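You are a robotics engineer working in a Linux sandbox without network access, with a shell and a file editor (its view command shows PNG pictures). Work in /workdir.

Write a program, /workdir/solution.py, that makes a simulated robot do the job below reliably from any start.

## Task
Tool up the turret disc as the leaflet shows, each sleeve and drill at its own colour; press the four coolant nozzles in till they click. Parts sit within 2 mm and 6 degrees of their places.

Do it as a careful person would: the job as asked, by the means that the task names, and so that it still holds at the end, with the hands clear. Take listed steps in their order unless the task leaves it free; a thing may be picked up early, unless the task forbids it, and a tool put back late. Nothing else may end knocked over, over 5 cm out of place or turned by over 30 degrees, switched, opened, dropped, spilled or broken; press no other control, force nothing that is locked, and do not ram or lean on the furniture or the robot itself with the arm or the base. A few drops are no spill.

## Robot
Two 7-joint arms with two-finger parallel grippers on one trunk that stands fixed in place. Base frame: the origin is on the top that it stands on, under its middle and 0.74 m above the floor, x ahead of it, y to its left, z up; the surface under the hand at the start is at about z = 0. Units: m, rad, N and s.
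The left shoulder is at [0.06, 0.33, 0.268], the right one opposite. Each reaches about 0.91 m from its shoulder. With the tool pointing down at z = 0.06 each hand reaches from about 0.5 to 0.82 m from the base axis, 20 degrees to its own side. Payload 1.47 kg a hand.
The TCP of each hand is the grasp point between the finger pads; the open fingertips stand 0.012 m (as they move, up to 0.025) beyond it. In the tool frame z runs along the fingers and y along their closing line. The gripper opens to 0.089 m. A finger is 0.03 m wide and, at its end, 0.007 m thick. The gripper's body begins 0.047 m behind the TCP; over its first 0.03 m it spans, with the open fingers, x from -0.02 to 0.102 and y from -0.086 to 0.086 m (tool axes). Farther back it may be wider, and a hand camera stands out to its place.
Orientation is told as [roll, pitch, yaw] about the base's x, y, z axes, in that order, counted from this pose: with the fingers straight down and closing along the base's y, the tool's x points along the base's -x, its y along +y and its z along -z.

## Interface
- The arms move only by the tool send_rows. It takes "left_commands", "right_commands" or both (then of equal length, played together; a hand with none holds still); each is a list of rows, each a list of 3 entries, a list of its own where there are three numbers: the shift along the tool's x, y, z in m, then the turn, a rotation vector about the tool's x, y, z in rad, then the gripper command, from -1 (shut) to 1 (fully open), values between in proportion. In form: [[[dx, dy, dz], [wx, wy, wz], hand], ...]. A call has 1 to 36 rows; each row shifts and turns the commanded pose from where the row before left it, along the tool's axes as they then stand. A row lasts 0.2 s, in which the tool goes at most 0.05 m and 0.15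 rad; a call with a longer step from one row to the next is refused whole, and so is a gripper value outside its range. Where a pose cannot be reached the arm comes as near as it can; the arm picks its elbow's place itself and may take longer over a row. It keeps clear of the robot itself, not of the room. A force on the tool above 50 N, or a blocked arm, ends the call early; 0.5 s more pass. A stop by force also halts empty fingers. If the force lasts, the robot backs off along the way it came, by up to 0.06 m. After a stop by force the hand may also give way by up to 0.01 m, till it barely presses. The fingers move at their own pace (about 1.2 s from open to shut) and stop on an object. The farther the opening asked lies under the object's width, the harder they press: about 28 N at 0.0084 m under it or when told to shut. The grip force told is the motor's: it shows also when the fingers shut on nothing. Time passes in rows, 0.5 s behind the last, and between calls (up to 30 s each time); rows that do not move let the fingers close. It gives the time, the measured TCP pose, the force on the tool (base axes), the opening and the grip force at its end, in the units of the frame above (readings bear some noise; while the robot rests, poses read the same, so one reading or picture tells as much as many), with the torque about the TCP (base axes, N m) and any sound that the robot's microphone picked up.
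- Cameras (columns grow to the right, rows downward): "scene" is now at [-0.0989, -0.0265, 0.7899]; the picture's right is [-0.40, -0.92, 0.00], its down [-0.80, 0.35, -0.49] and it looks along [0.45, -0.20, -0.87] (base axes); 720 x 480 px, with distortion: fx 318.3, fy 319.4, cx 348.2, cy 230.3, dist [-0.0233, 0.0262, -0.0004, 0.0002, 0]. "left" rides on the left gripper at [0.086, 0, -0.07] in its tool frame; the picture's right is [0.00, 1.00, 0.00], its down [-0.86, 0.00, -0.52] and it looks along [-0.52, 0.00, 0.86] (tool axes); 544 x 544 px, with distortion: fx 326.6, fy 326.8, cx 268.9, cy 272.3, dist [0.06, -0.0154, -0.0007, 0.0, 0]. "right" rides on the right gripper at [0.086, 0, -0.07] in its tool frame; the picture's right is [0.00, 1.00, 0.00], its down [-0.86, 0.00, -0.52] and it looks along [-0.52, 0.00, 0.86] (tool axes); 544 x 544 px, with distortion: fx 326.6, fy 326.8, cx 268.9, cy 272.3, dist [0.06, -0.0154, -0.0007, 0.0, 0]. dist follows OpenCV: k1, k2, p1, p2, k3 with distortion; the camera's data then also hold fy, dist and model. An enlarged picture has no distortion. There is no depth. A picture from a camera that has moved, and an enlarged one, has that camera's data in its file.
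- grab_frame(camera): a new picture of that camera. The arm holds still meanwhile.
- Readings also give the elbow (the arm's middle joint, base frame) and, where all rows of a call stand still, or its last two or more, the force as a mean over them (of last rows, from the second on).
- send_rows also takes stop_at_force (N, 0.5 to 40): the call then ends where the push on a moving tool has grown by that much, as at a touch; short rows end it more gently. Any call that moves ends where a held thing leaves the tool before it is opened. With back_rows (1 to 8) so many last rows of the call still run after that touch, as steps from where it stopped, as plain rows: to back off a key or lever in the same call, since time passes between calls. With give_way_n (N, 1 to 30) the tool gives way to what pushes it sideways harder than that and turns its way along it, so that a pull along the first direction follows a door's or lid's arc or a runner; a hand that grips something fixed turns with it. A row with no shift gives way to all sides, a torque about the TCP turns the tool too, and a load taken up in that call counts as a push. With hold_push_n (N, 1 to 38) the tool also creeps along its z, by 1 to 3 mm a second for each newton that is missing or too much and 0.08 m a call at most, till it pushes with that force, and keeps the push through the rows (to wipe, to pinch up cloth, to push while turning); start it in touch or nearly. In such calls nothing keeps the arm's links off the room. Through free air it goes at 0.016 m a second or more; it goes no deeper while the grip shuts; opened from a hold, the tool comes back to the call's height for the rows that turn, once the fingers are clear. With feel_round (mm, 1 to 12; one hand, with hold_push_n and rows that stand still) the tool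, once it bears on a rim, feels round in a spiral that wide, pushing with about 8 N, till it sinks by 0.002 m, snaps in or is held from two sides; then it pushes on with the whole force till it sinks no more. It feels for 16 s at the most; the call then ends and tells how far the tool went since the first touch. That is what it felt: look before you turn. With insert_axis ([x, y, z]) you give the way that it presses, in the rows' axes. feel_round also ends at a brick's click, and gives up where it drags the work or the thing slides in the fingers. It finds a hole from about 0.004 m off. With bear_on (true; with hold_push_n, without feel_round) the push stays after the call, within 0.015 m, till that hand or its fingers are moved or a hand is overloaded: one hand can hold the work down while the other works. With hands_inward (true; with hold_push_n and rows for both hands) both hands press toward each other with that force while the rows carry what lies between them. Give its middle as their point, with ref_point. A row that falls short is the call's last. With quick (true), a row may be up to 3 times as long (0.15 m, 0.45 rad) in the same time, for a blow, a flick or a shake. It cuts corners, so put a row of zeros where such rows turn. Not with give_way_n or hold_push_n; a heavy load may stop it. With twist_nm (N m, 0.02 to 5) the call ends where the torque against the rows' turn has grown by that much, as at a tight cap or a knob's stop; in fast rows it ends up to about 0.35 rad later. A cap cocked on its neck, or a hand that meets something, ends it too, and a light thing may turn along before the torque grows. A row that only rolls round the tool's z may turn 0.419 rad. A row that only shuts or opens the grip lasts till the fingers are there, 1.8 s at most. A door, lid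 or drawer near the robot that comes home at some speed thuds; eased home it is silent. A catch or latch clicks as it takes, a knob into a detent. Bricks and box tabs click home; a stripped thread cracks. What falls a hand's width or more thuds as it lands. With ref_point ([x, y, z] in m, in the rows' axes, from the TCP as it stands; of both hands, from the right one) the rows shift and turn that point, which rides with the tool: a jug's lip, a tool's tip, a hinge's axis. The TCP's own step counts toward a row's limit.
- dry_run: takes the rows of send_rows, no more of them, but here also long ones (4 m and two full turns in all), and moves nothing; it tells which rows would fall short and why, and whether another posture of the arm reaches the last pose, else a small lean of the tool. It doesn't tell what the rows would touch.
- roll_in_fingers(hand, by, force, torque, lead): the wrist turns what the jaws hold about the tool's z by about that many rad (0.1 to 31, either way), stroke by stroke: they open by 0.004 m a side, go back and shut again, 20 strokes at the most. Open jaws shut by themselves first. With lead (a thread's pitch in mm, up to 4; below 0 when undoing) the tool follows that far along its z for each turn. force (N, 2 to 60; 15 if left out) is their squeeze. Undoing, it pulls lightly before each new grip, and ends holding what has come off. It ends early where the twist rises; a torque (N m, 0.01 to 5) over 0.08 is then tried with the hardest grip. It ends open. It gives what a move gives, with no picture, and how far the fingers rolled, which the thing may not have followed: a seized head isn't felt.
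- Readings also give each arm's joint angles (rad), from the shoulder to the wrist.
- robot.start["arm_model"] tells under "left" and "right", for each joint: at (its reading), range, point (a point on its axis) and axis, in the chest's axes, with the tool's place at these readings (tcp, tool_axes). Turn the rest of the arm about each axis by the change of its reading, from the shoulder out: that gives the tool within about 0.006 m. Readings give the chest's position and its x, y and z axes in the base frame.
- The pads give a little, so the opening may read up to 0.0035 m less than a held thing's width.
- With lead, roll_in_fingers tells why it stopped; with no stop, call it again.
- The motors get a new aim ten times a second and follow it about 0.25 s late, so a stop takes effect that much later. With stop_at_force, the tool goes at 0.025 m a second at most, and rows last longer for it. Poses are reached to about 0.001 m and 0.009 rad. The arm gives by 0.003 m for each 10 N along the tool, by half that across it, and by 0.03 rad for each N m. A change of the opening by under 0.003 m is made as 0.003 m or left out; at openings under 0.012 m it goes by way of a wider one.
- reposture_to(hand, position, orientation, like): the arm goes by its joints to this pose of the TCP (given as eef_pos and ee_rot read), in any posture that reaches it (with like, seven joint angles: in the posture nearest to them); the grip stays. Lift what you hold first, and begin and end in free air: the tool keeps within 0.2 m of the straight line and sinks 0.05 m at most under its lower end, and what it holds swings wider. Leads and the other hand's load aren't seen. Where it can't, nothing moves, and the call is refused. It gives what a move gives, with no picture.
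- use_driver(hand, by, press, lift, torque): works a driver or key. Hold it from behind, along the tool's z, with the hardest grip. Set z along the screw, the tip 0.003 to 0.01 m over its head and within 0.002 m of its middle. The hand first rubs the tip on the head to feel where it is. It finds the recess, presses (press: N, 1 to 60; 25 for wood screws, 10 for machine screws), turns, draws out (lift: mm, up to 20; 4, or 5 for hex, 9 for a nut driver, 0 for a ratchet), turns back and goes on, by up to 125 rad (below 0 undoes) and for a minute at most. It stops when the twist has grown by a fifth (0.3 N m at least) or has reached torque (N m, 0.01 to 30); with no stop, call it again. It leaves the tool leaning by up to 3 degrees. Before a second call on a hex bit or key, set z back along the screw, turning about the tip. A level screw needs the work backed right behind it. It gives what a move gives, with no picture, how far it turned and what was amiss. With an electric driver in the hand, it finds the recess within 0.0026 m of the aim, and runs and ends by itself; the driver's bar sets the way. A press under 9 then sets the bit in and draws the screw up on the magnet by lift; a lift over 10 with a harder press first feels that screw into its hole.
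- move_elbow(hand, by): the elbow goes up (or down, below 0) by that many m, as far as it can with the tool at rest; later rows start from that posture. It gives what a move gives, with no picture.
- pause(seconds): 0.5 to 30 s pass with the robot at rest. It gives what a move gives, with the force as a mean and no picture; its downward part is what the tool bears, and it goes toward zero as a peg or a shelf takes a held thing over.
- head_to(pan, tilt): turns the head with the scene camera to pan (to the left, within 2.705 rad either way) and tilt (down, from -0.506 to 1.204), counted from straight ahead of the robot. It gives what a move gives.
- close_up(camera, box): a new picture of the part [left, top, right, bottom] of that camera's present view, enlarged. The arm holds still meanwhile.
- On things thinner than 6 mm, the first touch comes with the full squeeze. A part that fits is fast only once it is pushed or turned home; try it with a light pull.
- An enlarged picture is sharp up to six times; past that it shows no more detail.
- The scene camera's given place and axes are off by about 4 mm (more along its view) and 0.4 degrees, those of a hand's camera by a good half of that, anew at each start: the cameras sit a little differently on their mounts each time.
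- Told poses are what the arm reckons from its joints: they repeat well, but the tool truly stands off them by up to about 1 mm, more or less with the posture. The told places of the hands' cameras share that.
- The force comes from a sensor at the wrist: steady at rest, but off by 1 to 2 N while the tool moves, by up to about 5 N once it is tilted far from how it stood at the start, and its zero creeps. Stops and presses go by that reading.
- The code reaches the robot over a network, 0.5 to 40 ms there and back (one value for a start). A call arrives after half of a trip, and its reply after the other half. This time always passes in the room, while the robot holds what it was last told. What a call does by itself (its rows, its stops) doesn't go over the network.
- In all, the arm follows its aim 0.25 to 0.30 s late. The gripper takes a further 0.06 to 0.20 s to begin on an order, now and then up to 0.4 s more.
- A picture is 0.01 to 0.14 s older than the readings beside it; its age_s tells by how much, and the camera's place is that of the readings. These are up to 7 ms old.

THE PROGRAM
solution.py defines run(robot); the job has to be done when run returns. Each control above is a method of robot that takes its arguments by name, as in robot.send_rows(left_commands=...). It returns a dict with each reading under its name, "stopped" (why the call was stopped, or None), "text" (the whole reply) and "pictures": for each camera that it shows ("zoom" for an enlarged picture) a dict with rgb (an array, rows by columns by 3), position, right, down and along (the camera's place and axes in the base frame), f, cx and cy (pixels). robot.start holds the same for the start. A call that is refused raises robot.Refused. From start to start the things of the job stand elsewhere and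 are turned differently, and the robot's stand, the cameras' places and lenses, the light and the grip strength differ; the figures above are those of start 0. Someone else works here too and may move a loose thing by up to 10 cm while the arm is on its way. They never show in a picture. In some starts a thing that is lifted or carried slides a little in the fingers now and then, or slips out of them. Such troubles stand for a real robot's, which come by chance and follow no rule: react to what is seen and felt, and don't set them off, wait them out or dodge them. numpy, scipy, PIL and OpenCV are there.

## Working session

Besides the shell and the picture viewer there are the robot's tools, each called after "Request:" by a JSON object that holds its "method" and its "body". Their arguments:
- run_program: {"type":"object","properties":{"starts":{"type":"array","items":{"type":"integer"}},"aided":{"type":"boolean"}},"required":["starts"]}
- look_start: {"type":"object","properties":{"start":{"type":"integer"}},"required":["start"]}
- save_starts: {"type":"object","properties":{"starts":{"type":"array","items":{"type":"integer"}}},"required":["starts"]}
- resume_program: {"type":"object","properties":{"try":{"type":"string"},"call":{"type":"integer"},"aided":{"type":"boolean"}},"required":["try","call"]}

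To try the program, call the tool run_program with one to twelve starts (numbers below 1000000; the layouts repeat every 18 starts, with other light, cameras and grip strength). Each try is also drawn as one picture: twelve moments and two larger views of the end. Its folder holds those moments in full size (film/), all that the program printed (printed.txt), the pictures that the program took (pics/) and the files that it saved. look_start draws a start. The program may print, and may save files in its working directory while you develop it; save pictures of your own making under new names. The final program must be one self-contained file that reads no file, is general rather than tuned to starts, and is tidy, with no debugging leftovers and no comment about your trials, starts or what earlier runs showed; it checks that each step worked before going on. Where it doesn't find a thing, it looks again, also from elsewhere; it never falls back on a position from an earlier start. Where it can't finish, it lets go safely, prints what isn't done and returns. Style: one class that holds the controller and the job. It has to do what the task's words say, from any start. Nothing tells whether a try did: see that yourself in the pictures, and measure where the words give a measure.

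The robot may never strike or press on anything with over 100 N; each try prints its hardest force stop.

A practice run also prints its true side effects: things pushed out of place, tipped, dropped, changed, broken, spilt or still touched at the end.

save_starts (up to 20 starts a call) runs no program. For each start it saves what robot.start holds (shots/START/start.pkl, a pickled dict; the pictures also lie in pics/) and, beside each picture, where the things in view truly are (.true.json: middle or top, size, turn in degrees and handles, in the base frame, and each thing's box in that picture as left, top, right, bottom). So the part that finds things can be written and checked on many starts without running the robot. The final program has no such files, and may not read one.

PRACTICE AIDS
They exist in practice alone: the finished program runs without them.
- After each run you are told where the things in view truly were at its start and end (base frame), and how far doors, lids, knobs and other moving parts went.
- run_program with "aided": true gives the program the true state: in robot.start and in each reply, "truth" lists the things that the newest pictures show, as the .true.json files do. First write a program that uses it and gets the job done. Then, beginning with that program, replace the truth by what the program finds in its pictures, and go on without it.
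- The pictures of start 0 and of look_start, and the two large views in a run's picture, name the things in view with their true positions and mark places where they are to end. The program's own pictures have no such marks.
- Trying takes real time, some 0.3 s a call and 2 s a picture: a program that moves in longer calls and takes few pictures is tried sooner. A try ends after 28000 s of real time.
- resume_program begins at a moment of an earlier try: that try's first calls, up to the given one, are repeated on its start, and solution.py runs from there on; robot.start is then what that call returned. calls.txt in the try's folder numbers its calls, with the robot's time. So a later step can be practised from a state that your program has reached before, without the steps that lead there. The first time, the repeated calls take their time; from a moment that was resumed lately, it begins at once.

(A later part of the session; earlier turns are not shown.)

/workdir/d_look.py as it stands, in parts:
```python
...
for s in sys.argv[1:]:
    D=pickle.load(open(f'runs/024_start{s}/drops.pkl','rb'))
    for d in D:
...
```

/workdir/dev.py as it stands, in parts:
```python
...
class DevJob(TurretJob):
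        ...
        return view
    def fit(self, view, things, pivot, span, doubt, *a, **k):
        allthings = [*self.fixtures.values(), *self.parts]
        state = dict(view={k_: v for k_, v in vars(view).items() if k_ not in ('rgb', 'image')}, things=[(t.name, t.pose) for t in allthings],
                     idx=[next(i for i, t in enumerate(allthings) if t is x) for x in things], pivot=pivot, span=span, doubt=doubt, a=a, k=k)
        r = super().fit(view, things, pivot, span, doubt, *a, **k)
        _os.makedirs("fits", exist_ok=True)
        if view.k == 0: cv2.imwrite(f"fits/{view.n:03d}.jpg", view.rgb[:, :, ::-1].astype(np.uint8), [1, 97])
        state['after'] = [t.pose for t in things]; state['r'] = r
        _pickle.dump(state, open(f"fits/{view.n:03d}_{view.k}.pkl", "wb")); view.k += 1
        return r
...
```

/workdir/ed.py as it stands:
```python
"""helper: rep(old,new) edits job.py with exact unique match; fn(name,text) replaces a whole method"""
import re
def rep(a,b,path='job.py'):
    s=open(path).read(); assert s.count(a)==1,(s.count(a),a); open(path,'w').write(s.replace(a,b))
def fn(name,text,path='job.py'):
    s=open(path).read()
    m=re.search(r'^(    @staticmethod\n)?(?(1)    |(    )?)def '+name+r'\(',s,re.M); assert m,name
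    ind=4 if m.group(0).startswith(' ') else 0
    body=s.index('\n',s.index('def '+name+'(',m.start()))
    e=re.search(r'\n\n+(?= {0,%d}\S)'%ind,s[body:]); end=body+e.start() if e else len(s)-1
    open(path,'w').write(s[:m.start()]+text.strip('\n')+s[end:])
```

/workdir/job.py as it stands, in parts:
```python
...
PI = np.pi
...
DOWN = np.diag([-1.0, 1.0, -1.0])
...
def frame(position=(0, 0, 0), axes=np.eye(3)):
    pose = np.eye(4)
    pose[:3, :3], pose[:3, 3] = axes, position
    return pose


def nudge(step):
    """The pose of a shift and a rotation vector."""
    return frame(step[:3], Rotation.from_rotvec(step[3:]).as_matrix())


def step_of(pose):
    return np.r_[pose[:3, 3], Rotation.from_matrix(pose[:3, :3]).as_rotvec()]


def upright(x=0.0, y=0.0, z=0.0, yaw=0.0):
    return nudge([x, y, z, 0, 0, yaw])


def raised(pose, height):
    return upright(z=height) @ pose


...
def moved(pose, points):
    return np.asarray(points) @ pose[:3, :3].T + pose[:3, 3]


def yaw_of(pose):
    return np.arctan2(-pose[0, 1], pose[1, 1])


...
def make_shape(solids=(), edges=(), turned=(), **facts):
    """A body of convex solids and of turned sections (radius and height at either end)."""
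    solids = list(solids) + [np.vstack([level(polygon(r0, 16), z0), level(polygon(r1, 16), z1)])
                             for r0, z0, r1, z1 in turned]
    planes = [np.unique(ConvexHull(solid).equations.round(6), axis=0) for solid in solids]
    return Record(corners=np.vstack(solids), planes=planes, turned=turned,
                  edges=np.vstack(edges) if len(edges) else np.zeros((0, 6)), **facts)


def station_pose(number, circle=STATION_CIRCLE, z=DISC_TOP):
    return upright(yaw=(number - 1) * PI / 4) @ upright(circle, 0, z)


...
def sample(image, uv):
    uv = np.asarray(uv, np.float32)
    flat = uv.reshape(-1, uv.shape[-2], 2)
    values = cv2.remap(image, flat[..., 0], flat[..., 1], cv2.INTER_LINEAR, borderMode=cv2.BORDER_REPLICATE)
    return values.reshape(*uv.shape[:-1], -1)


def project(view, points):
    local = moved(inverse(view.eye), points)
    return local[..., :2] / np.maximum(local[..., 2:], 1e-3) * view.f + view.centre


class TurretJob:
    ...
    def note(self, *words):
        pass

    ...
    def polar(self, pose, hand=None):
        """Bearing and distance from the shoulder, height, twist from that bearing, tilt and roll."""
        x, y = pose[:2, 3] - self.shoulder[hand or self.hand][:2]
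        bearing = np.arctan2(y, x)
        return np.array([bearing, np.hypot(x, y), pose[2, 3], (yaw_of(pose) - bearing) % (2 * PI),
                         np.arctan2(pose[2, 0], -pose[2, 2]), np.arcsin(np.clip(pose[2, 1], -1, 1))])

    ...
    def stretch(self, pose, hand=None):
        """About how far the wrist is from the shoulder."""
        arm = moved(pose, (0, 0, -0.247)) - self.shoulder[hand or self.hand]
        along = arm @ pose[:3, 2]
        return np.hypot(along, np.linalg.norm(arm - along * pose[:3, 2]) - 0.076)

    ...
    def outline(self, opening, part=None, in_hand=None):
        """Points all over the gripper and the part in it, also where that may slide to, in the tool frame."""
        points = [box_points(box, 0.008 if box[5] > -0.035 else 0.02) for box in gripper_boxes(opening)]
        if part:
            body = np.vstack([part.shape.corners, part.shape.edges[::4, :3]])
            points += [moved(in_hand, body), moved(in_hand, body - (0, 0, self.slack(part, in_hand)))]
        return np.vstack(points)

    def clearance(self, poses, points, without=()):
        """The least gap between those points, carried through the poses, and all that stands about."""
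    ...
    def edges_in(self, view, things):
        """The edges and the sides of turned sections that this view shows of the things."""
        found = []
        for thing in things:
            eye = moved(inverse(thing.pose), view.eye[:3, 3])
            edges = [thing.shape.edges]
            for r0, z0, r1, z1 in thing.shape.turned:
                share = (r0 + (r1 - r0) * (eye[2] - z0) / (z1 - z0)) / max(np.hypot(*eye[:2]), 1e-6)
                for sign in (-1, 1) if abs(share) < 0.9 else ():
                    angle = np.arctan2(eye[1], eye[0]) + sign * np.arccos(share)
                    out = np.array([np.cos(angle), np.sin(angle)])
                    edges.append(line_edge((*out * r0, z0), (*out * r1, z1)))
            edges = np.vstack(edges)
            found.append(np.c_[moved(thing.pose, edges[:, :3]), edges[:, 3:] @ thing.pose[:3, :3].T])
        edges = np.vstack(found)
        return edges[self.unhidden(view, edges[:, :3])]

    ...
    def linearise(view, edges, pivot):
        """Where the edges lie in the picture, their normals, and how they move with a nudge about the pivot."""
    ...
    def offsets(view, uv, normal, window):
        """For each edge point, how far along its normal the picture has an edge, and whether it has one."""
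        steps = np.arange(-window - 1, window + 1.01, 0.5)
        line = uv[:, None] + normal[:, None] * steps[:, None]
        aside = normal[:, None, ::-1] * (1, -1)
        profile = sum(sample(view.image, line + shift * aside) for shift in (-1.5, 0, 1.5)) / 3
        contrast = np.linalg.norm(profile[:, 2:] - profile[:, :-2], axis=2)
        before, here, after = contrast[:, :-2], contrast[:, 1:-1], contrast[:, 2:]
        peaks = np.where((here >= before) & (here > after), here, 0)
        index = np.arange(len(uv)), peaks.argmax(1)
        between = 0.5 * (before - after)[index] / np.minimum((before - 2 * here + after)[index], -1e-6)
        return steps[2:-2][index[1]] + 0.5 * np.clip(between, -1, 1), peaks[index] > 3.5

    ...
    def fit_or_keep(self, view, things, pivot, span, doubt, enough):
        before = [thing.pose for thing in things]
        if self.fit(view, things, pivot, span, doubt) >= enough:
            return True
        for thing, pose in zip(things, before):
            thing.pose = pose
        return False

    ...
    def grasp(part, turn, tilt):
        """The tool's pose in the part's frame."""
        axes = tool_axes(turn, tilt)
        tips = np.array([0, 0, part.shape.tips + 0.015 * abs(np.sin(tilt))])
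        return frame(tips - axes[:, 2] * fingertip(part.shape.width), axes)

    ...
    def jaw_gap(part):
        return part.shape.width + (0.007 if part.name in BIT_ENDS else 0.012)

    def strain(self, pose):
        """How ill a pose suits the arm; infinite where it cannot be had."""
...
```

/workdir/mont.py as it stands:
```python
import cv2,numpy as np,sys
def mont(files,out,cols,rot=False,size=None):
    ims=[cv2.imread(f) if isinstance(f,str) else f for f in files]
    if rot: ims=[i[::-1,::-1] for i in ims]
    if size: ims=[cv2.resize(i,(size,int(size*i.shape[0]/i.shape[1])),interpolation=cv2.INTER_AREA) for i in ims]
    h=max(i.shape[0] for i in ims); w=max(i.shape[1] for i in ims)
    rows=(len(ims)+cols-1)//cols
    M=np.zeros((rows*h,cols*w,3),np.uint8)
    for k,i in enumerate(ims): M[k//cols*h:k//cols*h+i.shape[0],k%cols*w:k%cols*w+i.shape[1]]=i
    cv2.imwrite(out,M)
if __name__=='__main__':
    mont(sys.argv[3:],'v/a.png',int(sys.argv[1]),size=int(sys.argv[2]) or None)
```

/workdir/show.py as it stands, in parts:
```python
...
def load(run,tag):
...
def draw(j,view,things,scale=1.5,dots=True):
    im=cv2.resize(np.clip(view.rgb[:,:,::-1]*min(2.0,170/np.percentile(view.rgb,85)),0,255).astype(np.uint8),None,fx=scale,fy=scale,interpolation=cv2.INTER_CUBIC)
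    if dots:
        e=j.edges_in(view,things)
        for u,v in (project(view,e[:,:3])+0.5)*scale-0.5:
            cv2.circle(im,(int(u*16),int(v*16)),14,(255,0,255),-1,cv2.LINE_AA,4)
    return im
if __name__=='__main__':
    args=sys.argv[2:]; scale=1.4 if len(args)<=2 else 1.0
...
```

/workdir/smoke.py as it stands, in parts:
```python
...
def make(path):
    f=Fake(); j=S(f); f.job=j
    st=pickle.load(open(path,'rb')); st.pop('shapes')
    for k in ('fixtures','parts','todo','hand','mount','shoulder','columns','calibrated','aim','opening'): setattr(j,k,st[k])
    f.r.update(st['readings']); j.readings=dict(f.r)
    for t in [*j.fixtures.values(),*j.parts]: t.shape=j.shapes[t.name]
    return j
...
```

Request:
{"method": "run_program", "body": {"starts": [1,3,7,10,13,5,15,17]}}

```text
start 1: the program ran to its end; ended at 771 s after 565 calls; force stops 0; side effects: none; picture: runs/026_start1/film.png
truly, at the start (base frame, m): black roughing holder middle [0.435, -0.278, 0.035], turned -47.0 degrees; gold threading holder middle [0.248, 0.052, 0.035], turned 122.0 degrees; orange blanking stopper middle [0.515, -0.182, 0.036], turned -47.0 degrees; boring holder middle [0.203, 0.007, 0.041], turned 122.0 degrees; boring holder middle [0.308, 0.073, 0.041], turned 122.0 degrees; boring holder middle [0.381, -0.311, 0.041], turned -47.0 degrees; boring holder middle [0.472, -0.227, 0.041], turned -47.0 degrees; green reducing sleeve middle [0.646, -0.304, 0.023], turned -36.0 degrees; machine reamer middle [0.02, 0.114, 0.063], turned -47.0 degrees; red reducing sleeve middle [0.679, -0.259, 0.023], turned -36.0 degrees; yellow reducing sleeve middle [0.712, -0.214, 0.023], turned -36.0 degrees; core drill middle [0.103, 0.19, 0.054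], turned -47.0 degrees; blue reducing sleeve middle [0.613, -0.349, 0.023], turned -36.0 degrees; stub drill middle [0.144, 0.228, 0.059], turned -47.0 degrees; coolant nozzle middle [0.653, -0.379, 0.038], turned -36.0 degrees; coolant nozzle middle [0.686, -0.334, 0.038], turned -36.0 degrees
truly, at the end (base frame, m): black roughing holder middle [0.256, -0.196, 0.065], turned -135.0 degrees; silver finishing holder middle [0.412, -0.199, 0.065], turned -45.0 degrees; gold threading holder middle [0.255, -0.042, 0.065], turned 135.0 degrees; orange blanking stopper middle [0.397, -0.055, 0.066], turned -45.0 degrees; boring holder middle [0.237, -0.12, 0.071], turned 179.0 degrees; boring holder middle [0.332, -0.215, 0.071], turned -90.0 degrees; boring holder middle [0.428, -0.12, 0.071], turned 0.0 degrees; boring holder middle [0.332, -0.025, 0.071], turned 90.0 degrees; green reducing sleeve middle [0.333, -0.028, 0.101], turned 0.0 degrees; machine reamer middle [0.333, -0.028, 0.137], turned 1.0 degrees; red reducing sleeve middle [0.332, -0.212, 0.101], turned -27.0 degrees; yellow reducing sleeve middle [0.24, -0.12, 0.101], turned 0.0 degrees; core drill middle [0.24, -0.119, 0.128], turned -30.0 degrees; blue reducing sleeve middle [0.425, -0.12, 0.101], turned 0.0 degrees; coolant nozzle middle [0.333, -0.173, 0.088], turned 3.0 degrees; coolant nozzle middle [0.279, -0.12, 0.088], turned 1.0 degrees

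start 3: the program ran to its end; ended at 357 s after 269 calls; force stops 0; side effects: none; picture: runs/026_start3/film.png
truly, at the start (base frame, m): black roughing holder middle [0.224, -0.438, 0.035], turned -79.0 degrees; gold threading holder middle [0.425, -0.042, 0.035], turned 88.0 degrees; orange blanking stopper middle [0.343, -0.399, 0.036], turned -79.0 degrees; boring holder middle [0.362, -0.055, 0.041], turned 88.0 degrees; boring holder middle [0.486, -0.059, 0.041], turned 88.0 degrees; boring holder middle [0.16, -0.437, 0.041], turned -79.0 degrees; boring holder middle [0.282, -0.413, 0.041], turned -79.0 degrees; green reducing sleeve middle [0.425, -0.568, 0.023], turned -107.0 degrees; machine reamer middle [0.37, 0.164, 0.063], turned -123.0 degrees; red reducing sleeve middle [0.479, -0.585, 0.023], turned -107.0 degrees; spotting drill middle [0.417, 0.134, 0.049], turned -123.0 degrees; yellow reducing sleeve middle [0.532, -0.601, 0.023], turned -107.0 degrees; core drill middle [0.464, 0.103, 0.054], turned -123.0 degrees; blue reducing sleeve middle [0.372, -0.551, 0.023], turned -107.0 degrees; stub drill middle [0.511, 0.072, 0.059], turned -123.0 degrees; coolant nozzle middle [0.357, -0.599, 0.038], turned -107.0 degrees
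truly, at the end (base frame, m): black roughing holder middle [0.224, -0.438, 0.035], turned -79.0 degrees; silver finishing holder middle [0.35, -0.332, 0.065], turned -90.0 degrees; gold threading holder middle [0.35, -0.11, 0.066], turned 90.0 degrees; orange blanking stopper middle [0.442, -0.22, 0.066], turned -90.0 degrees; boring holder middle [0.362, -0.055, 0.041], turned 88.0 degrees; boring holder middle [0.486, -0.059, 0.041], turned 88.0 degrees; boring holder middle [0.16, -0.437, 0.041], turned -79.0 degrees; boring holder middle [0.282, -0.413, 0.041], turned -79.0 degrees; green reducing sleeve middle [0.425, -0.568, 0.023], turned -107.0 degrees; machine reamer middle [0.37, 0.164, 0.063], turned -123.0 degrees; red reducing sleeve middle [0.479, -0.585, 0.023], turned -107.0 degrees; spotting drill middle [0.417, 0.134, 0.049], turned -123.0 degrees; core drill middle [0.464, 0.103, 0.054], turned -123.0 degrees; blue reducing sleeve middle [0.372, -0.551, 0.023], turned -107.0 degrees; stub drill middle [0.511, 0.072, 0.059], turned -123.0 degrees; coolant nozzle middle [0.313, -0.257, 0.088], turned -46.0 degrees
Not done: neither hand reaches the black holder

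start 7: the program ran to its end; ended at 399 s after 315 calls; force stops 0; side effects: none; picture: runs/026_start7/film.png
truly, at the start (base frame, m): black roughing holder middle [0.335, -0.445, 0.035], turned -103.0 degrees; gold threading holder middle [0.315, -0.027, 0.035], turned 109.0 degrees; orange blanking stopper middle [0.459, -0.456, 0.036], turned -103.0 degrees; boring holder middle [0.379, -0.021, 0.041], turned 109.0 degrees; boring holder middle [0.277, -0.419, 0.041], turned -103.0 degrees; boring holder middle [0.398, -0.446, 0.041], turned -103.0 degrees; green reducing sleeve middle [0.398, -0.601, 0.023], turned -66.0 degrees; red reducing sleeve middle [0.449, -0.578, 0.023], turned -66.0 degrees; yellow reducing sleeve middle [0.5, -0.555, 0.023], turned -66.0 degrees; blue reducing sleeve middle [0.347, -0.624, 0.023], turned -66.0 degrees; stub drill middle [0.338, 0.135, 0.059], turned -74.0 degrees; coolant nozzle middle [0.368, -0.67, 0.038], turned -66.0 degrees; coolant nozzle middle [0.419, -0.647, 0.038], turned -66.0 degrees; coolant nozzle middle [0.47, -0.624, 0.038], turned -66.0 degrees; coolant nozzle middle [0.521, -0.601, 0.038], turned -66.0 degrees; leaflet middle [0.628, -0.131, 0.133], turned -90.0 degrees
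truly, at the end (base frame, m): black roughing holder middle [0.242, -0.22, 0.065], turned -180.0 degrees; silver finishing holder middle [0.35, -0.332, 0.065], turned -90.0 degrees; gold threading holder middle [0.35, -0.11, 0.065], turned 90.0 degrees; boring holder middle [0.283, -0.153, 0.071], turned 135.0 degrees; boring holder middle [0.283, -0.287, 0.071], turned -134.0 degrees; boring holder middle [0.417, -0.287, 0.071], turned -46.0 degrees; boring holder middle [0.404, -0.454, 0.064], turned -103.0 degrees; green reducing sleeve middle [0.398, -0.601, 0.023], turned -66.0 degrees; red reducing sleeve middle [0.449, -0.578, 0.023], turned -66.0 degrees; yellow reducing sleeve middle [0.5, -0.555, 0.023], turned -66.0 degrees; stub drill middle [0.338, 0.135, 0.059], turned -74.0 degrees; coolant nozzle middle [0.387, -0.257, 0.088], turned -13.0 degrees; coolant nozzle middle [0.388, -0.183, 0.088], turned -12.0 degrees; right holder carrier middle [0.369, -0.436, 0.02], turned -103.0 degrees; sleeve block middle [0.433, -0.612, 0.014], turned -66.0 degrees; leaflet middle [0.628, -0.131, 0.133], turned -90.0 degrees
DROP boring holder [0.001 0.003 0.194]
Not done: the boring holder is not where it was

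start 10: the program ran to its end; ended at 660 s after 500 calls; force stops 0; side effects: none; picture: runs/026_start10/film.png
truly, at the start (base frame, m): black roughing holder middle [0.321, -0.432, 0.035], turned -76.0 degrees; gold threading holder middle [0.404, -0.037, 0.035], turned 88.0 degrees; orange blanking stopper middle [0.437, -0.386, 0.036], turned -76.0 degrees; boring holder middle [0.341, -0.05, 0.041], turned 88.0 degrees; boring holder middle [0.465, -0.054, 0.041], turned 88.0 degrees; boring holder middle [0.257, -0.435, 0.041], turned -76.0 degrees; boring holder middle [0.377, -0.405, 0.041], turned -76.0 degrees; green reducing sleeve middle [0.308, -0.594, 0.023], turned -109.0 degrees; machine reamer middle [0.375, 0.078, 0.063], turned -89.0 degrees; red reducing sleeve middle [0.361, -0.613, 0.023], turned -109.0 degrees; spotting drill middle [0.431, 0.08, 0.049], turned -89.0 degrees; yellow reducing sleeve middle [0.414, -0.631, 0.023], turned -109.0 degrees; core drill middle [0.487, 0.081, 0.054], turned -89.0 degrees; blue reducing sleeve middle [0.256, -0.576, 0.023], turned -109.0 degrees; stub drill middle [0.543, 0.082, 0.059], turned -89.0 degrees; coolant nozzle middle [0.239, -0.623, 0.038], turned -109.0 degrees
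truly, at the end (base frame, m): black roughing holder middle [0.242, -0.22, 0.065], turned -180.0 degrees; silver finishing holder middle [0.35, -0.332, 0.065], turned -90.0 degrees; gold threading holder middle [0.35, -0.11, 0.065], turned 90.0 degrees; orange blanking stopper middle [0.442, -0.22, 0.066], turned -90.0 degrees; boring holder middle [0.283, -0.153, 0.071], turned 134.0 degrees; boring holder middle [0.283, -0.287, 0.071], turned -136.0 degrees; boring holder middle [0.417, -0.287, 0.071], turned -45.0 degrees; boring holder middle [0.417, -0.153, 0.071], turned 46.0 degrees; green reducing sleeve middle [0.415, -0.155, 0.101], turned -44.0 degrees; machine reamer middle [0.415, -0.155, 0.137], turned -113.0 degrees; red reducing sleeve middle [0.285, -0.285, 0.101], turned -49.0 degrees; spotting drill middle [0.285, -0.285, 0.123], turned -135.0 degrees; yellow reducing sleeve middle [0.285, -0.155, 0.101], turned -45.0 degrees; core drill middle [0.285, -0.155, 0.128], turned -105.0 degrees; stub drill middle [0.416, -0.285, 0.133], turned -135.0 degrees; coolant nozzle middle [0.312, -0.257, 0.088], turned -43.0 degrees

start 13: the program ran to its end; ended at 668 s after 516 calls; force stops 0; side effects: none; picture: runs/026_start13/film.png
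truly, at the start (base frame, m): black roughing holder middle [0.273, -0.43, 0.035], turned -78.0 degrees; gold threading holder middle [0.265, -0.02, 0.035], turned 112.0 degrees; orange blanking stopper middle [0.39, -0.389, 0.036], turned -78.0 degrees; boring holder middle [0.328, -0.011, 0.041], turned 112.0 degrees; boring holder middle [0.209, -0.431, 0.041], turned -78.0 degrees; boring holder middle [0.33, -0.405, 0.041], turned -78.0 degrees; green reducing sleeve middle [0.355, -0.568, 0.023], turned -96.0 degrees; machine reamer middle [0.328, 0.134, 0.063], turned -84.0 degrees; red reducing sleeve middle [0.411, -0.574, 0.023], turned -96.0 degrees; spotting drill middle [0.384, 0.139, 0.049], turned -84.0 degrees; yellow reducing sleeve middle [0.467, -0.58, 0.023], turned -96.0 degrees; core drill middle [0.44, 0.145, 0.054], turned -84.0 degrees; blue reducing sleeve middle [0.3, -0.562, 0.023], turned -96.0 degrees; stub drill middle [0.495, 0.15, 0.059], turned -84.0 degrees; coolant nozzle middle [0.294, -0.612, 0.038], turned -96.0 degrees; coolant nozzle middle [0.35, -0.618, 0.038], turned -96.0 degrees
truly, at the end (base frame, m): black roughing holder middle [0.242, -0.22, 0.065], turned 180.0 degrees; silver finishing holder middle [0.35, -0.332, 0.065], turned -90.0 degrees; gold threading holder middle [0.35, -0.11, 0.065], turned 90.0 degrees; orange blanking stopper middle [0.442, -0.22, 0.066], turned -90.0 degrees; boring holder middle [0.283, -0.153, 0.071], turned 135.0 degrees; boring holder middle [0.283, -0.287, 0.071], turned -134.0 degrees; boring holder middle [0.417, -0.288, 0.071], turned -46.0 degrees; boring holder middle [0.417, -0.153, 0.071], turned 45.0 degrees; green reducing sleeve middle [0.415, -0.155, 0.101],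 turned -44.0 degrees; machine reamer middle [0.415, -0.154, 0.137], turned -104.0 degrees; red reducing sleeve middle [0.286, -0.285, 0.101], turned -75.0 degrees; spotting drill middle [0.286, -0.285, 0.123], turned -135.0 degrees; yellow reducing sleeve middle [0.286, -0.155, 0.101], turned -45.0 degrees; core drill middle [0.286, -0.155, 0.128], turned -105.0 degrees; stub drill middle [0.415, -0.286, 0.133], turned -135.0 degrees; coolant nozzle middle [0.313, -0.257, 0.089], turned -45.0 degrees

start 5: the program ran to its end; ended at 658 s after 491 calls; force stops 0; side effects: none; picture: runs/026_start5/film.png
truly, at the start (base frame, m): black roughing holder middle [0.263, -0.448, 0.035], turned -101.0 degrees; silver finishing holder middle [0.241, 0.001, 0.035], turned 77.0 degrees; gold threading holder middle [0.361, -0.029, 0.035], turned 77.0 degrees; orange blanking stopper middle [0.388, -0.456, 0.036], turned -101.0 degrees; boring holder middle [0.297, -0.029, 0.041], turned 77.0 degrees; boring holder middle [0.418, -0.058, 0.041], turned 77.0 degrees; boring holder middle [0.205, -0.424, 0.041], turned -101.0 degrees; boring holder middle [0.327, -0.447, 0.041], turned -101.0 degrees; green reducing sleeve middle [0.409, -0.582, 0.023], turned -102.0 degrees; red reducing sleeve middle [0.464, -0.595, 0.023], turned -102.0 degrees; yellow reducing sleeve middle [0.519, -0.607, 0.023], turned -102.0 degrees; blue reducing sleeve middle [0.355, -0.57, 0.023], turned -102.0 degrees; stub drill middle [0.328, 0.15, 0.059], turned -77.0 degrees; coolant nozzle middle [0.344, -0.619, 0.038], turned -102.0 degrees; coolant nozzle middle [0.399, -0.631, 0.038], turned -102.0 degrees; coolant nozzle middle [0.453, -0.643, 0.038],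 turned -102.0 degrees
truly, at the end (base frame, m): black roughing holder middle [0.242, -0.22, 0.065], turned 180.0 degrees; silver finishing holder middle [0.35, -0.332, 0.065], turned -90.0 degrees; gold threading holder middle [0.35, -0.11, 0.065], turned 90.0 degrees; orange blanking stopper middle [0.442, -0.22, 0.066], turned -90.0 degrees; boring holder middle [0.283, -0.153, 0.071], turned 135.0 degrees; boring holder middle [0.283, -0.287, 0.071], turned -135.0 degrees; boring holder middle [0.417, -0.287, 0.071], turned -44.0 degrees; boring holder middle [0.417, -0.153, 0.071], turned 45.0 degrees; green reducing sleeve middle [0.415, -0.156, 0.101], turned -38.0 degrees; machine reamer middle [0.415, -0.156, 0.137], turned -135.0 degrees; red reducing sleeve middle [0.285, -0.285, 0.101], turned -75.0 degrees; spotting drill middle [0.285, -0.285, 0.123], turned -135.0 degrees; yellow reducing sleeve middle [0.285, -0.155, 0.101], turned -45.0 degrees; core drill middle [0.285, -0.155, 0.128], turned -105.0 degrees; blue reducing sleeve middle [0.416, -0.286, 0.101], turned -49.0 degrees; stub drill middle [0.416, -0.286, 0.133], turned -136.0 degrees

start 15: the program ran to its end; ended at 700 s after 548 calls; force stops 0; side effects: none; picture: runs/026_start15/film.png
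truly, at the start (base frame, m): black roughing holder middle [0.281, -0.434, 0.035], turned -111.0 degrees; gold threading holder middle [0.393, -0.006, 0.035], turned 107.0 degrees; boring holder middle [0.339, -0.039, 0.041], turned 107.0 degrees; boring holder middle [0.457, -0.001, 0.041], turned 107.0 degrees; boring holder middle [0.228, -0.399, 0.041], turned -111.0 degrees; boring holder middle [0.344, -0.444, 0.041], turned -111.0 degrees; green reducing sleeve middle [0.29, -0.606, 0.023], turned -72.0 degrees; red reducing sleeve middle [0.343, -0.589, 0.023], turned -72.0 degrees; spotting drill middle [0.387, 0.182, 0.049], turned -118.0 degrees; yellow reducing sleeve middle [0.396, -0.572, 0.023], turned -72.0 degrees; core drill middle [0.436, 0.155, 0.054], turned -118.0 degrees; blue reducing sleeve middle [0.237, -0.624, 0.023], turned -72.0 degrees; stub drill middle [0.485, 0.129, 0.059], turned -118.0 degrees; coolant nozzle middle [0.252, -0.671, 0.038], turned -72.0 degrees; coolant nozzle middle [0.306, -0.654, 0.038], turned -72.0 degrees; coolant nozzle middle [0.359, -0.636, 0.038], turned -72.0 degrees
truly, at the end (base frame, m): black roughing holder middle [0.242, -0.22, 0.065], turned -180.0 degrees; silver finishing holder middle [0.35, -0.332, 0.065], turned -90.0 degrees; gold threading holder middle [0.35, -0.11, 0.065], turned 90.0 degrees; orange blanking stopper middle [0.442, -0.22, 0.066], turned -90.0 degrees; boring holder middle [0.283, -0.153, 0.071], turned 135.0 degrees; boring holder middle [0.283, -0.287, 0.071], turned -136.0 degrees; boring holder middle [0.417, -0.287, 0.071], turned -45.0 degrees; boring holder middle [0.417, -0.153, 0.071], turned 44.0 degrees; green reducing sleeve middle [0.415, -0.155,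 0.101], turned -15.0 degrees; machine reamer middle [0.415, -0.155, 0.137], turned -165.0 degrees; red reducing sleeve middle [0.285, -0.285, 0.101], turned 14.0 degrees; spotting drill middle [0.285, -0.285, 0.123], turned -165.0 degrees; core drill middle [0.285, -0.155, 0.128], turned -135.0 degrees; blue reducing sleeve middle [0.415, -0.285, 0.101], turned 15.0 degrees; stub drill middle [0.415, -0.285, 0.133], turned -165.0 degrees; coolant nozzle middle [0.313, -0.258, 0.088], turned 13.0 degrees

start 17: the program ran to its end; ended at 722 s after 548 calls; force stops 0; side effects: none; picture: runs/026_start17/film.png
truly, at the start (base frame, m): black roughing holder middle [0.293, -0.43, 0.035], turned -98.0 degrees; gold threading holder middle [0.419, -0.032, 0.035], turned 86.0 degrees; orange blanking stopper middle [0.418, -0.431, 0.036], turned -98.0 degrees; boring holder middle [0.356, -0.043, 0.041], turned 86.0 degrees; boring holder middle [0.48, -0.051, 0.041], turned 86.0 degrees; boring holder middle [0.233, -0.408, 0.041], turned -98.0 degrees; boring holder middle [0.356, -0.426, 0.041], turned -98.0 degrees; green reducing sleeve middle [0.474, -0.568, 0.023], turned -127.0 degrees; machine reamer middle [0.346, 0.112, 0.063], turned -73.0 degrees; red reducing sleeve middle [0.519, -0.602, 0.023], turned -127.0 degrees; spotting drill middle [0.399, 0.128, 0.049], turned -73.0 degrees; yellow reducing sleeve middle [0.564, -0.636, 0.023], turned -127.0 degrees; core drill middle [0.453, 0.145, 0.054], turned -73.0 degrees; blue reducing sleeve middle [0.429, -0.535, 0.023], turned -127.0 degrees; stub drill middle [0.506, 0.162, 0.059], turned -73.0 degrees; coolant nozzle middle [0.399, -0.575, 0.038], turned -127.0 degrees
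truly, at the end (base frame, m): black roughing holder middle [0.242, -0.22, 0.065], turned 180.0 degrees; silver finishing holder middle [0.35, -0.332, 0.065], turned -90.0 degrees; gold threading holder middle [0.35, -0.11, 0.065], turned 90.0 degrees; orange blanking stopper middle [0.442, -0.22, 0.067], turned -90.0 degrees; boring holder middle [0.283, -0.153, 0.071], turned 135.0 degrees; boring holder middle [0.283, -0.287, 0.071], turned -135.0 degrees; boring holder middle [0.417, -0.287, 0.071], turned -45.0 degrees; boring holder middle [0.417, -0.153, 0.071], turned 46.0 degrees; green reducing sleeve middle [0.415, -0.155, 0.101], turned -74.0 degrees; machine reamer middle [0.415, -0.155, 0.137], turned -106.0 degrees; red reducing sleeve middle [0.285, -0.285, 0.101], turned -75.0 degrees; spotting drill middle [0.285, -0.285, 0.123], turned -105.0 degrees; yellow reducing sleeve middle [0.285, -0.155, 0.101], turned -80.0 degrees; core drill middle [0.285, -0.155, 0.128], turned -75.0 degrees; blue reducing sleeve middle [0.415, -0.286, 0.101], turned -75.0 degrees; stub drill middle [0.415, -0.286, 0.133], turned -105.0 degrees
DROP black holder [-0.001  0.     0.092]
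DROP yellow sleeve [0.    0.    0.082]
```

```bash
cd /workdir; tail -8 runs/026_start3/log.txt | cut -c1-420; cat > t_opt.py <<'E'
from smoke import *
np.set_printoptions(suppress=True,linewidth=200,precision=3)
fs=sorted(glob.glob('runs/026_start3/states/*.pkl')); j=make(fs[-1])
part=next(p for p in j.parts if p.name=='black holder'); seat=j.fixtures['disc'].pose@station_pose(1)
pts=j.outline(j.jaw_gap(part))
for tilt in (0,0.2,-0.2,0.4,-0.4,0.6,-0.6):
  for turn in (0,PI):
    g=j.grasp(part,turn,tilt); o=[]
    for pose in (part.pose@g,seat@g):
        o+=[j.stretch(pose),j.polar(pose)[3],np.linalg.norm((moved(pose,(0,0,-0.2))-j.shoulder['right'])[:2]),j.strain(pose),1000*j.clearance([pose,raised(pose,0.02)],pts,[part])]
    print(tilt,round(turn),np.array(o))
E
python3 t_opt.py; python3 - <<'E'
import pickle,numpy as np
np.set_printoptions(suppress=True,precision=3,linewidth=200)
s=pickle.load(open('/workdir/shots/0/start.pkl','rb')); m=s['arm_model']['right']
for k in m: print(k,np.array(m[k]).tolist() if k!='tool_axes' else '')
E
```

```text
[340s c256 v49] fit disc 2342 0.82 [-3.7  -1.9   0.06 -1.27  0.81  0.93]
[345s c259 v50] fit disc 2305 0.81 [-0.77 -3.21  0.19  1.67 -0.73  0.28]
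[347s c262 v51] fit disc 2271 0.79 [-0.62 -2.81  0.07  0.69 -2.44  0.62]
[352s c265 v52] fit disc 2370 0.8 [-3.43 -2.12  0.66 -2.49 -0.17  1.45]
[357s c268 v53] fit disc 2545 0.83 [-1.87  0.53  0.15 -2.12  0.95  2.04]
[357s c268 v53] calibrated 7 [ 0.7   2.14  0.84  2.27  1.5  -1.23 -1.69 -1.36  0.07 -0.19  0.57  2.77] 0.197
[357s c269 v53] left hand would fall short: row 11, 12, 13, 14, 15, 16, 17, 18, 19, 20, 21, 22, 23, 24, 25, 26, 27, 28, 29, 30, 31 (row 11: the arm would meet the other arm; short by 0.01 m and 0.0 rad; another posture of the arm reaches the last pose)
[357s c269 v53] real time 451.2832741737366 cpu 23.629572167
0 0 [0.119 5.421 0.186   inf 3.375 0.169 2.632 0.227 0.    5.047]
0 3 [0.119 2.279 0.186   inf 3.375 0.169 5.774 0.227 0.4   5.047]
0.2 0 [0.159 5.439 0.217 0.51  3.375 0.124 2.622 0.19    inf 5.026]
0.2 3 [0.088 2.26  0.161   inf 3.375 0.219 5.784 0.267 0.357 4.499]
-0.2 0 [0.088 5.401 0.161   inf 3.375 0.219 2.642 0.267 0.    4.499]
-0.2 3 [0.159 2.297 0.217 0.    3.375 0.124 5.764 0.19    inf 5.026]
0.4 0 [0.202 5.456 0.251 0.49  3.375 0.082 2.612 0.157   inf 4.964]
0.4 3 [0.071 2.241 0.145   inf 3.375 0.267 5.793 0.306 0.315 4.04 ]
-0.4 0 [0.071 5.382 0.145   inf 3.375 0.267 2.651 0.306 0.    4.04 ]
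-0.4 3 [0.202 2.315 0.251 0.    3.375 0.082 5.754 0.157   inf 4.964]
0.6 0 [ 0.246  5.472  0.284  0.469  2.486  0.05   2.603  0.132    inf -1.951]
0.6 3 [0.071 2.223 0.141   inf 2.486 0.314 5.801 0.343 0.276 4.241]
-0.6 0 [0.071 5.365 0.141   inf 2.486 0.314 2.659 0.343 0.    4.241]
-0.6 3 [ 0.246  2.33   0.284  0.     2.486  0.05   5.744  0.132    inf -1.951]
at [-1.52821, -0.26634, -0.0192, 2.02144, -0.00489, 1.38649, 1.5961]
range [[-3.05433, 3.05433], [-2.02458, 2.05949], [-3.05433, 3.05433], [-0.05236, 3.15905], [-3.05433, 3.05433], [-1.65806, 3.10669], [-3.05433, 3.05433]]
point [[0.06, -0.33, 0.0], [0.06, -0.33, 0.0], [0.0567, -0.2529, 0.2827], [0.0579, -0.3036, 0.2965], [0.0663, -0.6544, 0.3099], [0.0663, -0.6544, 0.3099], [0.0682, -0.7304, 0.2129]]
axis [[0.0, 0.0, 1.0], [0.9991, 0.0425, 0.0], [-0.0112, 0.263, 0.9647], [0.9997, 0.0241, 0.005], [0.0246, -0.9827, -0.1833], [0.9997, 0.025, 0.0003], [0.0003, 0.0, -1.0]]
slides [False, False, False, False, False, False, False]
tcp [0.0682, -0.7304, 0.0631]
tool_axes 
```

```bash
cd /workdir && cp job.py job_v3.py && python3 - <<'E'
from ed import *
fn('scan','''
    def scan(self, sights, pivot, span):
        """The nudge within the span that lays the edges on most contrast in their views, from coarse to fine."""
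        best, span = np.zeros(6), np.array(span, float)
        while True:
            pose = pivot @ nudge(best)
            lines = [self.linearise(view, moved_edges(pose @ inverse(pivot), edges[::len(edges) // 350 + 1]), pose)
                     for view, edges in sights]
            pixels = span * np.max([np.sqrt((slopes ** 2).sum(1).mean(0)) for _, _, slopes in lines], 0)
            scale = 1.0
            while np.prod(2 * np.round(pixels / scale) + 1) > 5000:
                scale *= 1.2
            counts = np.round(pixels / scale).astype(int)
            pitch = span / np.maximum(counts, 1)
            steps = np.array(list(itertools.product(*[range(-n, n + 1) for n in counts]))) * pitch
            score = sum(edginess(sample(contrast(view.image, scale), uv + np.einsum("nij,kj->kni", slopes, steps)),
                                 normal).mean(1) for (view, _), (uv, normal, slopes) in zip(sights, lines))
            best = step_of(nudge(best) @ nudge(steps[score.argmax()]))
            if scale == 1.0:
                return best
            span = np.where(counts > 0, np.minimum(1.6 * pitch, 0.7 * span), span)
''')
rep('''def project(view, points):''','''def contrast(image, scale):
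    """The products of the gradients (xx, xy, yy) at a scale in pixels."""
    smooth = cv2.GaussianBlur(image, (0, 0), 0.7 * scale)
    dx, dy = (cv2.Sobel(smooth, -1, *order) * scale / 8 for order in ((1, 0), (0, 1)))
    return np.dstack([(dx * dx).sum(2), (dx * dy).sum(2), (dy * dy).sum(2)])


def edginess(products, normal):
    """How clearly such products show an edge with that normal, from 0 to 1."""
    xx, xy, yy = np.moveaxis(products, -1, 0)
    across = xx * normal[..., 0] ** 2 + 2 * xy * normal[..., 0] * normal[..., 1] + yy * normal[..., 1] ** 2
    across, along = np.sqrt(np.abs(across)), np.sqrt(np.abs(xx + yy - across))
    return np.maximum(across - 1.5 * along, 0) / (across + 5)


def project(view, points):''')
rep('''def yaw_of(pose):''','''def moved_edges(pose, edges):
    return np.c_[moved(pose, edges[:, :3]), edges[:, 3:] @ pose[:3, :3].T]


def yaw_of(pose):''')
rep('''            edges = np.vstack(edges)
            found.append(np.c_[moved(thing.pose, edges[:, :3]), edges[:, 3:] @ thing.pose[:3, :3].T])
''','''            found.append(moved_edges(thing.pose, np.vstack(edges)))
''')
rep('''        contrast = np.linalg.norm(profile[:, 2:] - profile[:, :-2], axis=2)
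        before, here, after = contrast[:, :-2], contrast[:, 1:-1], contrast[:, 2:]''','''        change = np.linalg.norm(profile[:, 2:] - profile[:, :-2], axis=2)
        before, here, after = change[:, :-2], change[:, 1:-1], change[:, 2:]''')
fn('fit','''
    def fit(self, views, things, pivot, span, doubt):
        """Moves the things as one onto their edges in the views; gives the share of edges that agree.

        span is how far to search, doubt how far each of the six freedoms is likely to be off,
        both about the pivot.
        """
        total = np.zeros(6)
        for window in (None, 3.0, 2.0, 1.5, 1.5):
            sights = [(view, self.edges_in(view, things)) for view in views]
            if min(len(edges) for _, edges in sights) < 25:
                return 0.0
            if window is None:
                step = self.scan(sights, pivot, span)
            else:
                rows = []
                for view, edges in sights:
                    uv, normal, slopes = self.linearise(view, edges, pivot)
                    rows.append((*self.offsets(view, uv, normal, window), np.einsum("ni,nij->nj", normal, slopes)))
                offset, found, rates = map(np.concatenate, zip(*rows))
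                step, stiff = np.zeros(6), 1 / np.square(doubt)
                for _ in range(5):
                    weighted = rates.T * found / (1 + ((offset - rates @ step) / (0.3 * window)) ** 2)
                    step = np.linalg.solve(weighted @ rates + np.diag(stiff), weighted @ offset - stiff * total)
            change = pivot @ nudge(step) @ inverse(pivot)
            for thing in things:
                thing.pose = change @ thing.pose
            total, pivot = total + step, pivot @ nudge(step)
        agree = float((found & (np.abs(offset - rates @ step) < 1.0)).mean())
        self.note("fit", things[0].name, len(offset), round(agree, 2), np.round(total * 1000, 2))
        return agree
''')
s=open('job.py').read().replace("self.fit(view, ","self.fit([view], "); open('job.py','w').write(s)
rep("def fit(self, view, things, pivot, span, doubt, *a, **k):\n","def fit(self, views, things, pivot, span, doubt, *a, **k):\n        view = views[-1]\n","dev.py")
rep("r = super().fit(view, things","r = super().fit(views, things","dev.py")
E
cat > finder.py <<'E'
from show import *
import time
class F(J):
    def templates(self, part, pitch):
        """The part's outline from all sides: its turn before the camera, and its edge pixels with their directions."""
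        shape = part.shape
        view = Record(eye=frame((0, 0, 2), DOWN), f=0.3 / pitch, centre=np.full(2, 200.0), rgb=np.zeros((400, 400)),
                      tool=upright(z=3), opening=0)
        step = min(2.2 * pitch / np.linalg.norm(shape.edges[:, :3] - shape.middle, axis=1).max(), 0.25)
        for polar in np.arange(0.1, PI, 0.22):
            for azimuth in np.linspace(0, 2 * PI, int(26 * np.sin(polar)) + 1 if shape.keyed else 1, endpoint=False):
                turn = Rotation.from_euler("zy", [azimuth, polar])
                part.pose = view.eye @ frame((0, 0, 0.3), turn.as_matrix()) @ frame(-shape.middle)
                edges = self.edges_in(view, [part])
                uv, normal, _ = self.linearise(view, edges[np.linspace(0, len(edges) - 1, 64).astype(int)], part.pose)
                points, angles = (uv - view.centre) @ (1, 1j), np.arctan2(normal[:, 1], normal[:, 0])
                for roll in np.arange(0, 2 * PI, step):
                    rolled = points * np.exp(1j * roll)
                    yield (Rotation.from_euler("z", roll) * turn,
                           np.round(np.c_[(angles + roll) * 8 / PI % 8, rolled.imag, rolled.real]).astype(int))
        part.pose = None

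    def guesses(self, view, part, point, half, count=30):
        pitch = 0.001 if part.shape.width < 0.02 else 0.002
        inner, margin = int(half / pitch), 30 if pitch>0.0015 else 36
        reach = np.arange(-inner - margin, inner + margin + 1) * pitch
        grid = np.stack(np.meshgrid(reach, reach, [0.0]), -1)[:, :, 0]
        eye = view.eye[:3, 3]
        ray = (point - eye) / np.linalg.norm(point - eye)
        axes = Rotation.align_vectors([ray], [view.eye[:3, 2]])[0].as_matrix() @ view.eye[:3, :3]
        free = np.ones(view.rgb.shape[:2], np.float32)
        for other in self.parts:
            if other is not part and other.pose is not None:
                for solid in other.shape.solids:
                    uv = project(view, moved(other.pose, solid)).round().astype(np.int32)
                    cv2.fillConvexPoly(free, cv2.convexHull(uv), 0)
        free = cv2.erode(free, np.ones((5, 5)))
        planes, maps = [], []
        for z in (0.02, 0.05, 0.085):
            distance = (z - eye[2]) / ray[2]
            planes.append(frame(eye + ray * distance, axes))
            uv = project(view, moved(planes[-1], grid))
            image = sample(cv2.GaussianBlur(view.image, (0, 0), 0.35 * view.f * pitch / distance), uv)
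            products = contrast(image, 1.0) * sample(free, uv)
            maps.append([cv2.GaussianBlur(cv2.dilate(edginess(products, np.array([np.cos(a), np.sin(a)], np.float32)), np.ones((3, 3))), (0, 0), 0.8)
                         for a in np.arange(8) * PI / 8])
        maps = (np.swapaxes(maps, 0, 1) * 255).astype(np.uint16)
        size = 2 * inner + 1
        best, turns = np.zeros((3, size, size), np.uint16), []
        which = np.zeros(best.shape, int)
        found=[]
        for turn, pixels in self.templates(part, pitch):
            score = np.zeros_like(best)
            for direction, y, x in pixels + (0, margin, margin):
                score += maps[direction % 8, :, y:y + size, x:x + size]
            k, y, x = np.unravel_index(score.argmax(), score.shape)
            found.append((score[k, y, x] / 64 / 255, k, y, x, turn))
        found.sort(key=lambda f: -f[0])
        poses = []
        for score, k, y, x, turn in found[:1500]:
            centre = moved(planes[k], grid[y + margin, x + margin])
            to = centre - eye
            R = Rotation.align_vectors([to], [ray])[0].as_matrix() @ axes @ turn.as_matrix()
            cols = slice(0 if part.shape.keyed else 2, 3)
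            if all(np.hypot(y - y2, x - x2) * pitch > 0.008 or np.linalg.norm((R - R2)[:, cols], axis=0).max() > 0.4 for _, y2, x2, R2, _ in poses):
                poses.append((score, y, x, R, frame(centre, R) @ frame(-part.shape.middle)))
                if len(poses) == count: break
        return [(p[0], p[-1]) for p in poses]

    def settle(self, views, part, pose):
        part.pose = pose
        middle = moved(pose, part.shape.middle)
        ray = middle - views[0].eye[:3, 3]
        pivot = frame(middle, Rotation.align_vectors([ray], [(0, 0, 1)])[0].as_matrix())
        a = self.fit(views[:1], [part], pivot, (0.002, 0.002, 0.03, 0.15, 0.15, 0.1), (0.003, 0.003, 0.03, 0.2, 0.2, 0.2))
        if a < 0.3 or len(views) < 2: return a, 0
        pivot[:3, 3] = moved(part.pose, part.shape.middle)
        b = self.fit(views, [part], pivot, (0.001, 0.001, 0.03, 0.1, 0.1, 0), (0.003, 0.003, 0.03, 0.2, 0.2, 0.2))
        return a, b

def scene(s, i):
    D = pickle.load(open(f'runs/024_start{s}/drops.pkl', 'rb')); d = D[i]
    j = F(); j.verbose = False
    for v in d['views']:
        v.rgb = v.rgb.astype(np.float32); v.image = cv2.GaussianBlur(v.rgb, (0, 0), 0.7) * (120 / max(np.percentile(v.rgb, 75), 20))
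    j.fixtures = {k: Record(name=k, shape=j.shapes[k], pose=p) for k, p in d['fixtures'].items()}
    j.parts = [Record(name=n, shape=j.shapes[n], pose=p, on=None) for n, p in d['parts']]
    return j, d, j.parts[d['index']]
if __name__ == '__main__':
    np.set_printoptions(suppress=True, linewidth=200, precision=3)
    ims = []
    for tag in sys.argv[1:]:
        s, _, ii = tag.partition(':')
        for i in map(int, ii) if ii else range(len(pickle.load(open(f'runs/024_start{s}/drops.pkl', 'rb')))):
            j, d, part = scene(s, i)
            if len(d['views']) < 4: print(s, i, d['name'], 'few views'); continue
            t = time.time(); V = d['views']
            gs = j.guesses(V[0], part, d['home'][:3, 3], 0.075); t1 = time.time()
            R = []
            for k, (sc, pose) in enumerate(gs):
                a, b = j.settle([V[0], V[2]], part, pose); R.append((b, a, k, sc, part.pose))
            R.sort(key=lambda r: (-r[0], -r[1])); b, a, k, sc, part.pose = R[0]
            other = next((r for r in R if np.linalg.norm(r[4][:3, 3] - part.pose[:3, 3]) > 0.004 or np.linalg.norm(r[4][:3, 2] - part.pose[:3, 2]) > 0.2), R[-1])
            print(s, i, f"{d['name']:14s} rank {k:2d} coarse {sc:.2f}/{gs[0][0]:.2f} agree {a:.2f} {b:.2f} next {other[1]:.2f} {other[0]:.2f}", part.pose[:3, 3] - d['home'][:3, 3], f"axis z {part.pose[2, 2]:.2f} t {t1 - t:.0f}+{time.time() - t1:.0f}", flush=True)
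            im = draw(j, V[0], [part], 1.0); cv2.putText(im, f"{s}:{i} {b:.2f}", (5, 28), 0, 1, (0, 255, 255), 2); ims.append(im)
    mont(ims, 'v/a.png', 4, size=390)
E
python3 - <<'E'
from ed import *
rep('''    return Record(corners=np.vstack(solids), planes=planes, turned=turned,
                  edges=np.vstack(edges) if len(edges) else np.zeros((0, 6)), **facts)''','''    edges = np.vstack(edges) if len(edges) else np.zeros((1, 6))
    return Record(solids=solids, corners=np.vstack(solids), planes=planes, turned=turned, edges=edges,
                  middle=(edges.min(0) + edges.max(0))[:3] / 2, **facts)''')
E
timeout 560 python3 finder.py 0 2
```

```text
0 0 nozzle         rank  2 coarse 0.54/0.60 agree 0.45 0.45 next 0.54 0.45 [ 0.003  0.005 -0.012] axis z 0.88 t 1+9
0 1 stopper        rank 16 coarse 0.54/0.75 agree 0.88 0.89 next 0.47 0.31 [ 0.005 -0.009  0.013] axis z 0.67 t 0+12
0 2 black holder   rank 13 coarse 0.55/0.59 agree 0.54 0.61 next 0.37 0.35 [ 0.008 -0.093  0.003] axis z -0.83 t 6+10
0 3 boring holder  rank 13 coarse 0.69/0.75 agree 0.63 0.78 next 0.37 0.32 [-0.001  0.     0.001] axis z 1.00 t 6+21
0 4 green sleeve   rank 20 coarse 0.54/0.64 agree 0.84 0.86 next 0.36 0.35 [0.003 0.009 0.012] axis z 0.69 t 0+10
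0 5 yellow drill   rank  2 coarse 0.54/0.63 agree 0.55 0.81 next 0.73 0.79 [0.001 0.    0.035] axis z 0.00 t 1+7
2 0 nozzle         rank  2 coarse 0.53/0.62 agree 0.55 0.80 next 0.62 0.47 [-0.005 -0.006  0.007] axis z 1.00 t 1+7
2 1 stopper        rank 15 coarse 0.50/0.60 agree 0.82 0.85 next 0.51 0.33 [0.007 0.003 0.013] axis z 0.11 t 0+9
2 2 black holder   rank 17 coarse 0.49/0.51 agree 0.35 0.42 next 0.41 0.33 [-0.088 -0.036  0.05 ] axis z -0.34 t 6+10
2 3 boring holder  rank  7 coarse 0.67/0.69 agree 0.68 0.77 next 0.44 0.38 [0.001 0.    0.001] axis z 1.00 t 6+21
2 4 yellow sleeve  rank 10 coarse 0.53/0.62 agree 0.39 0.88 next 0.52 0.35 [ 0.008 -0.001  0.013] axis z 0.82 t 0+10
```

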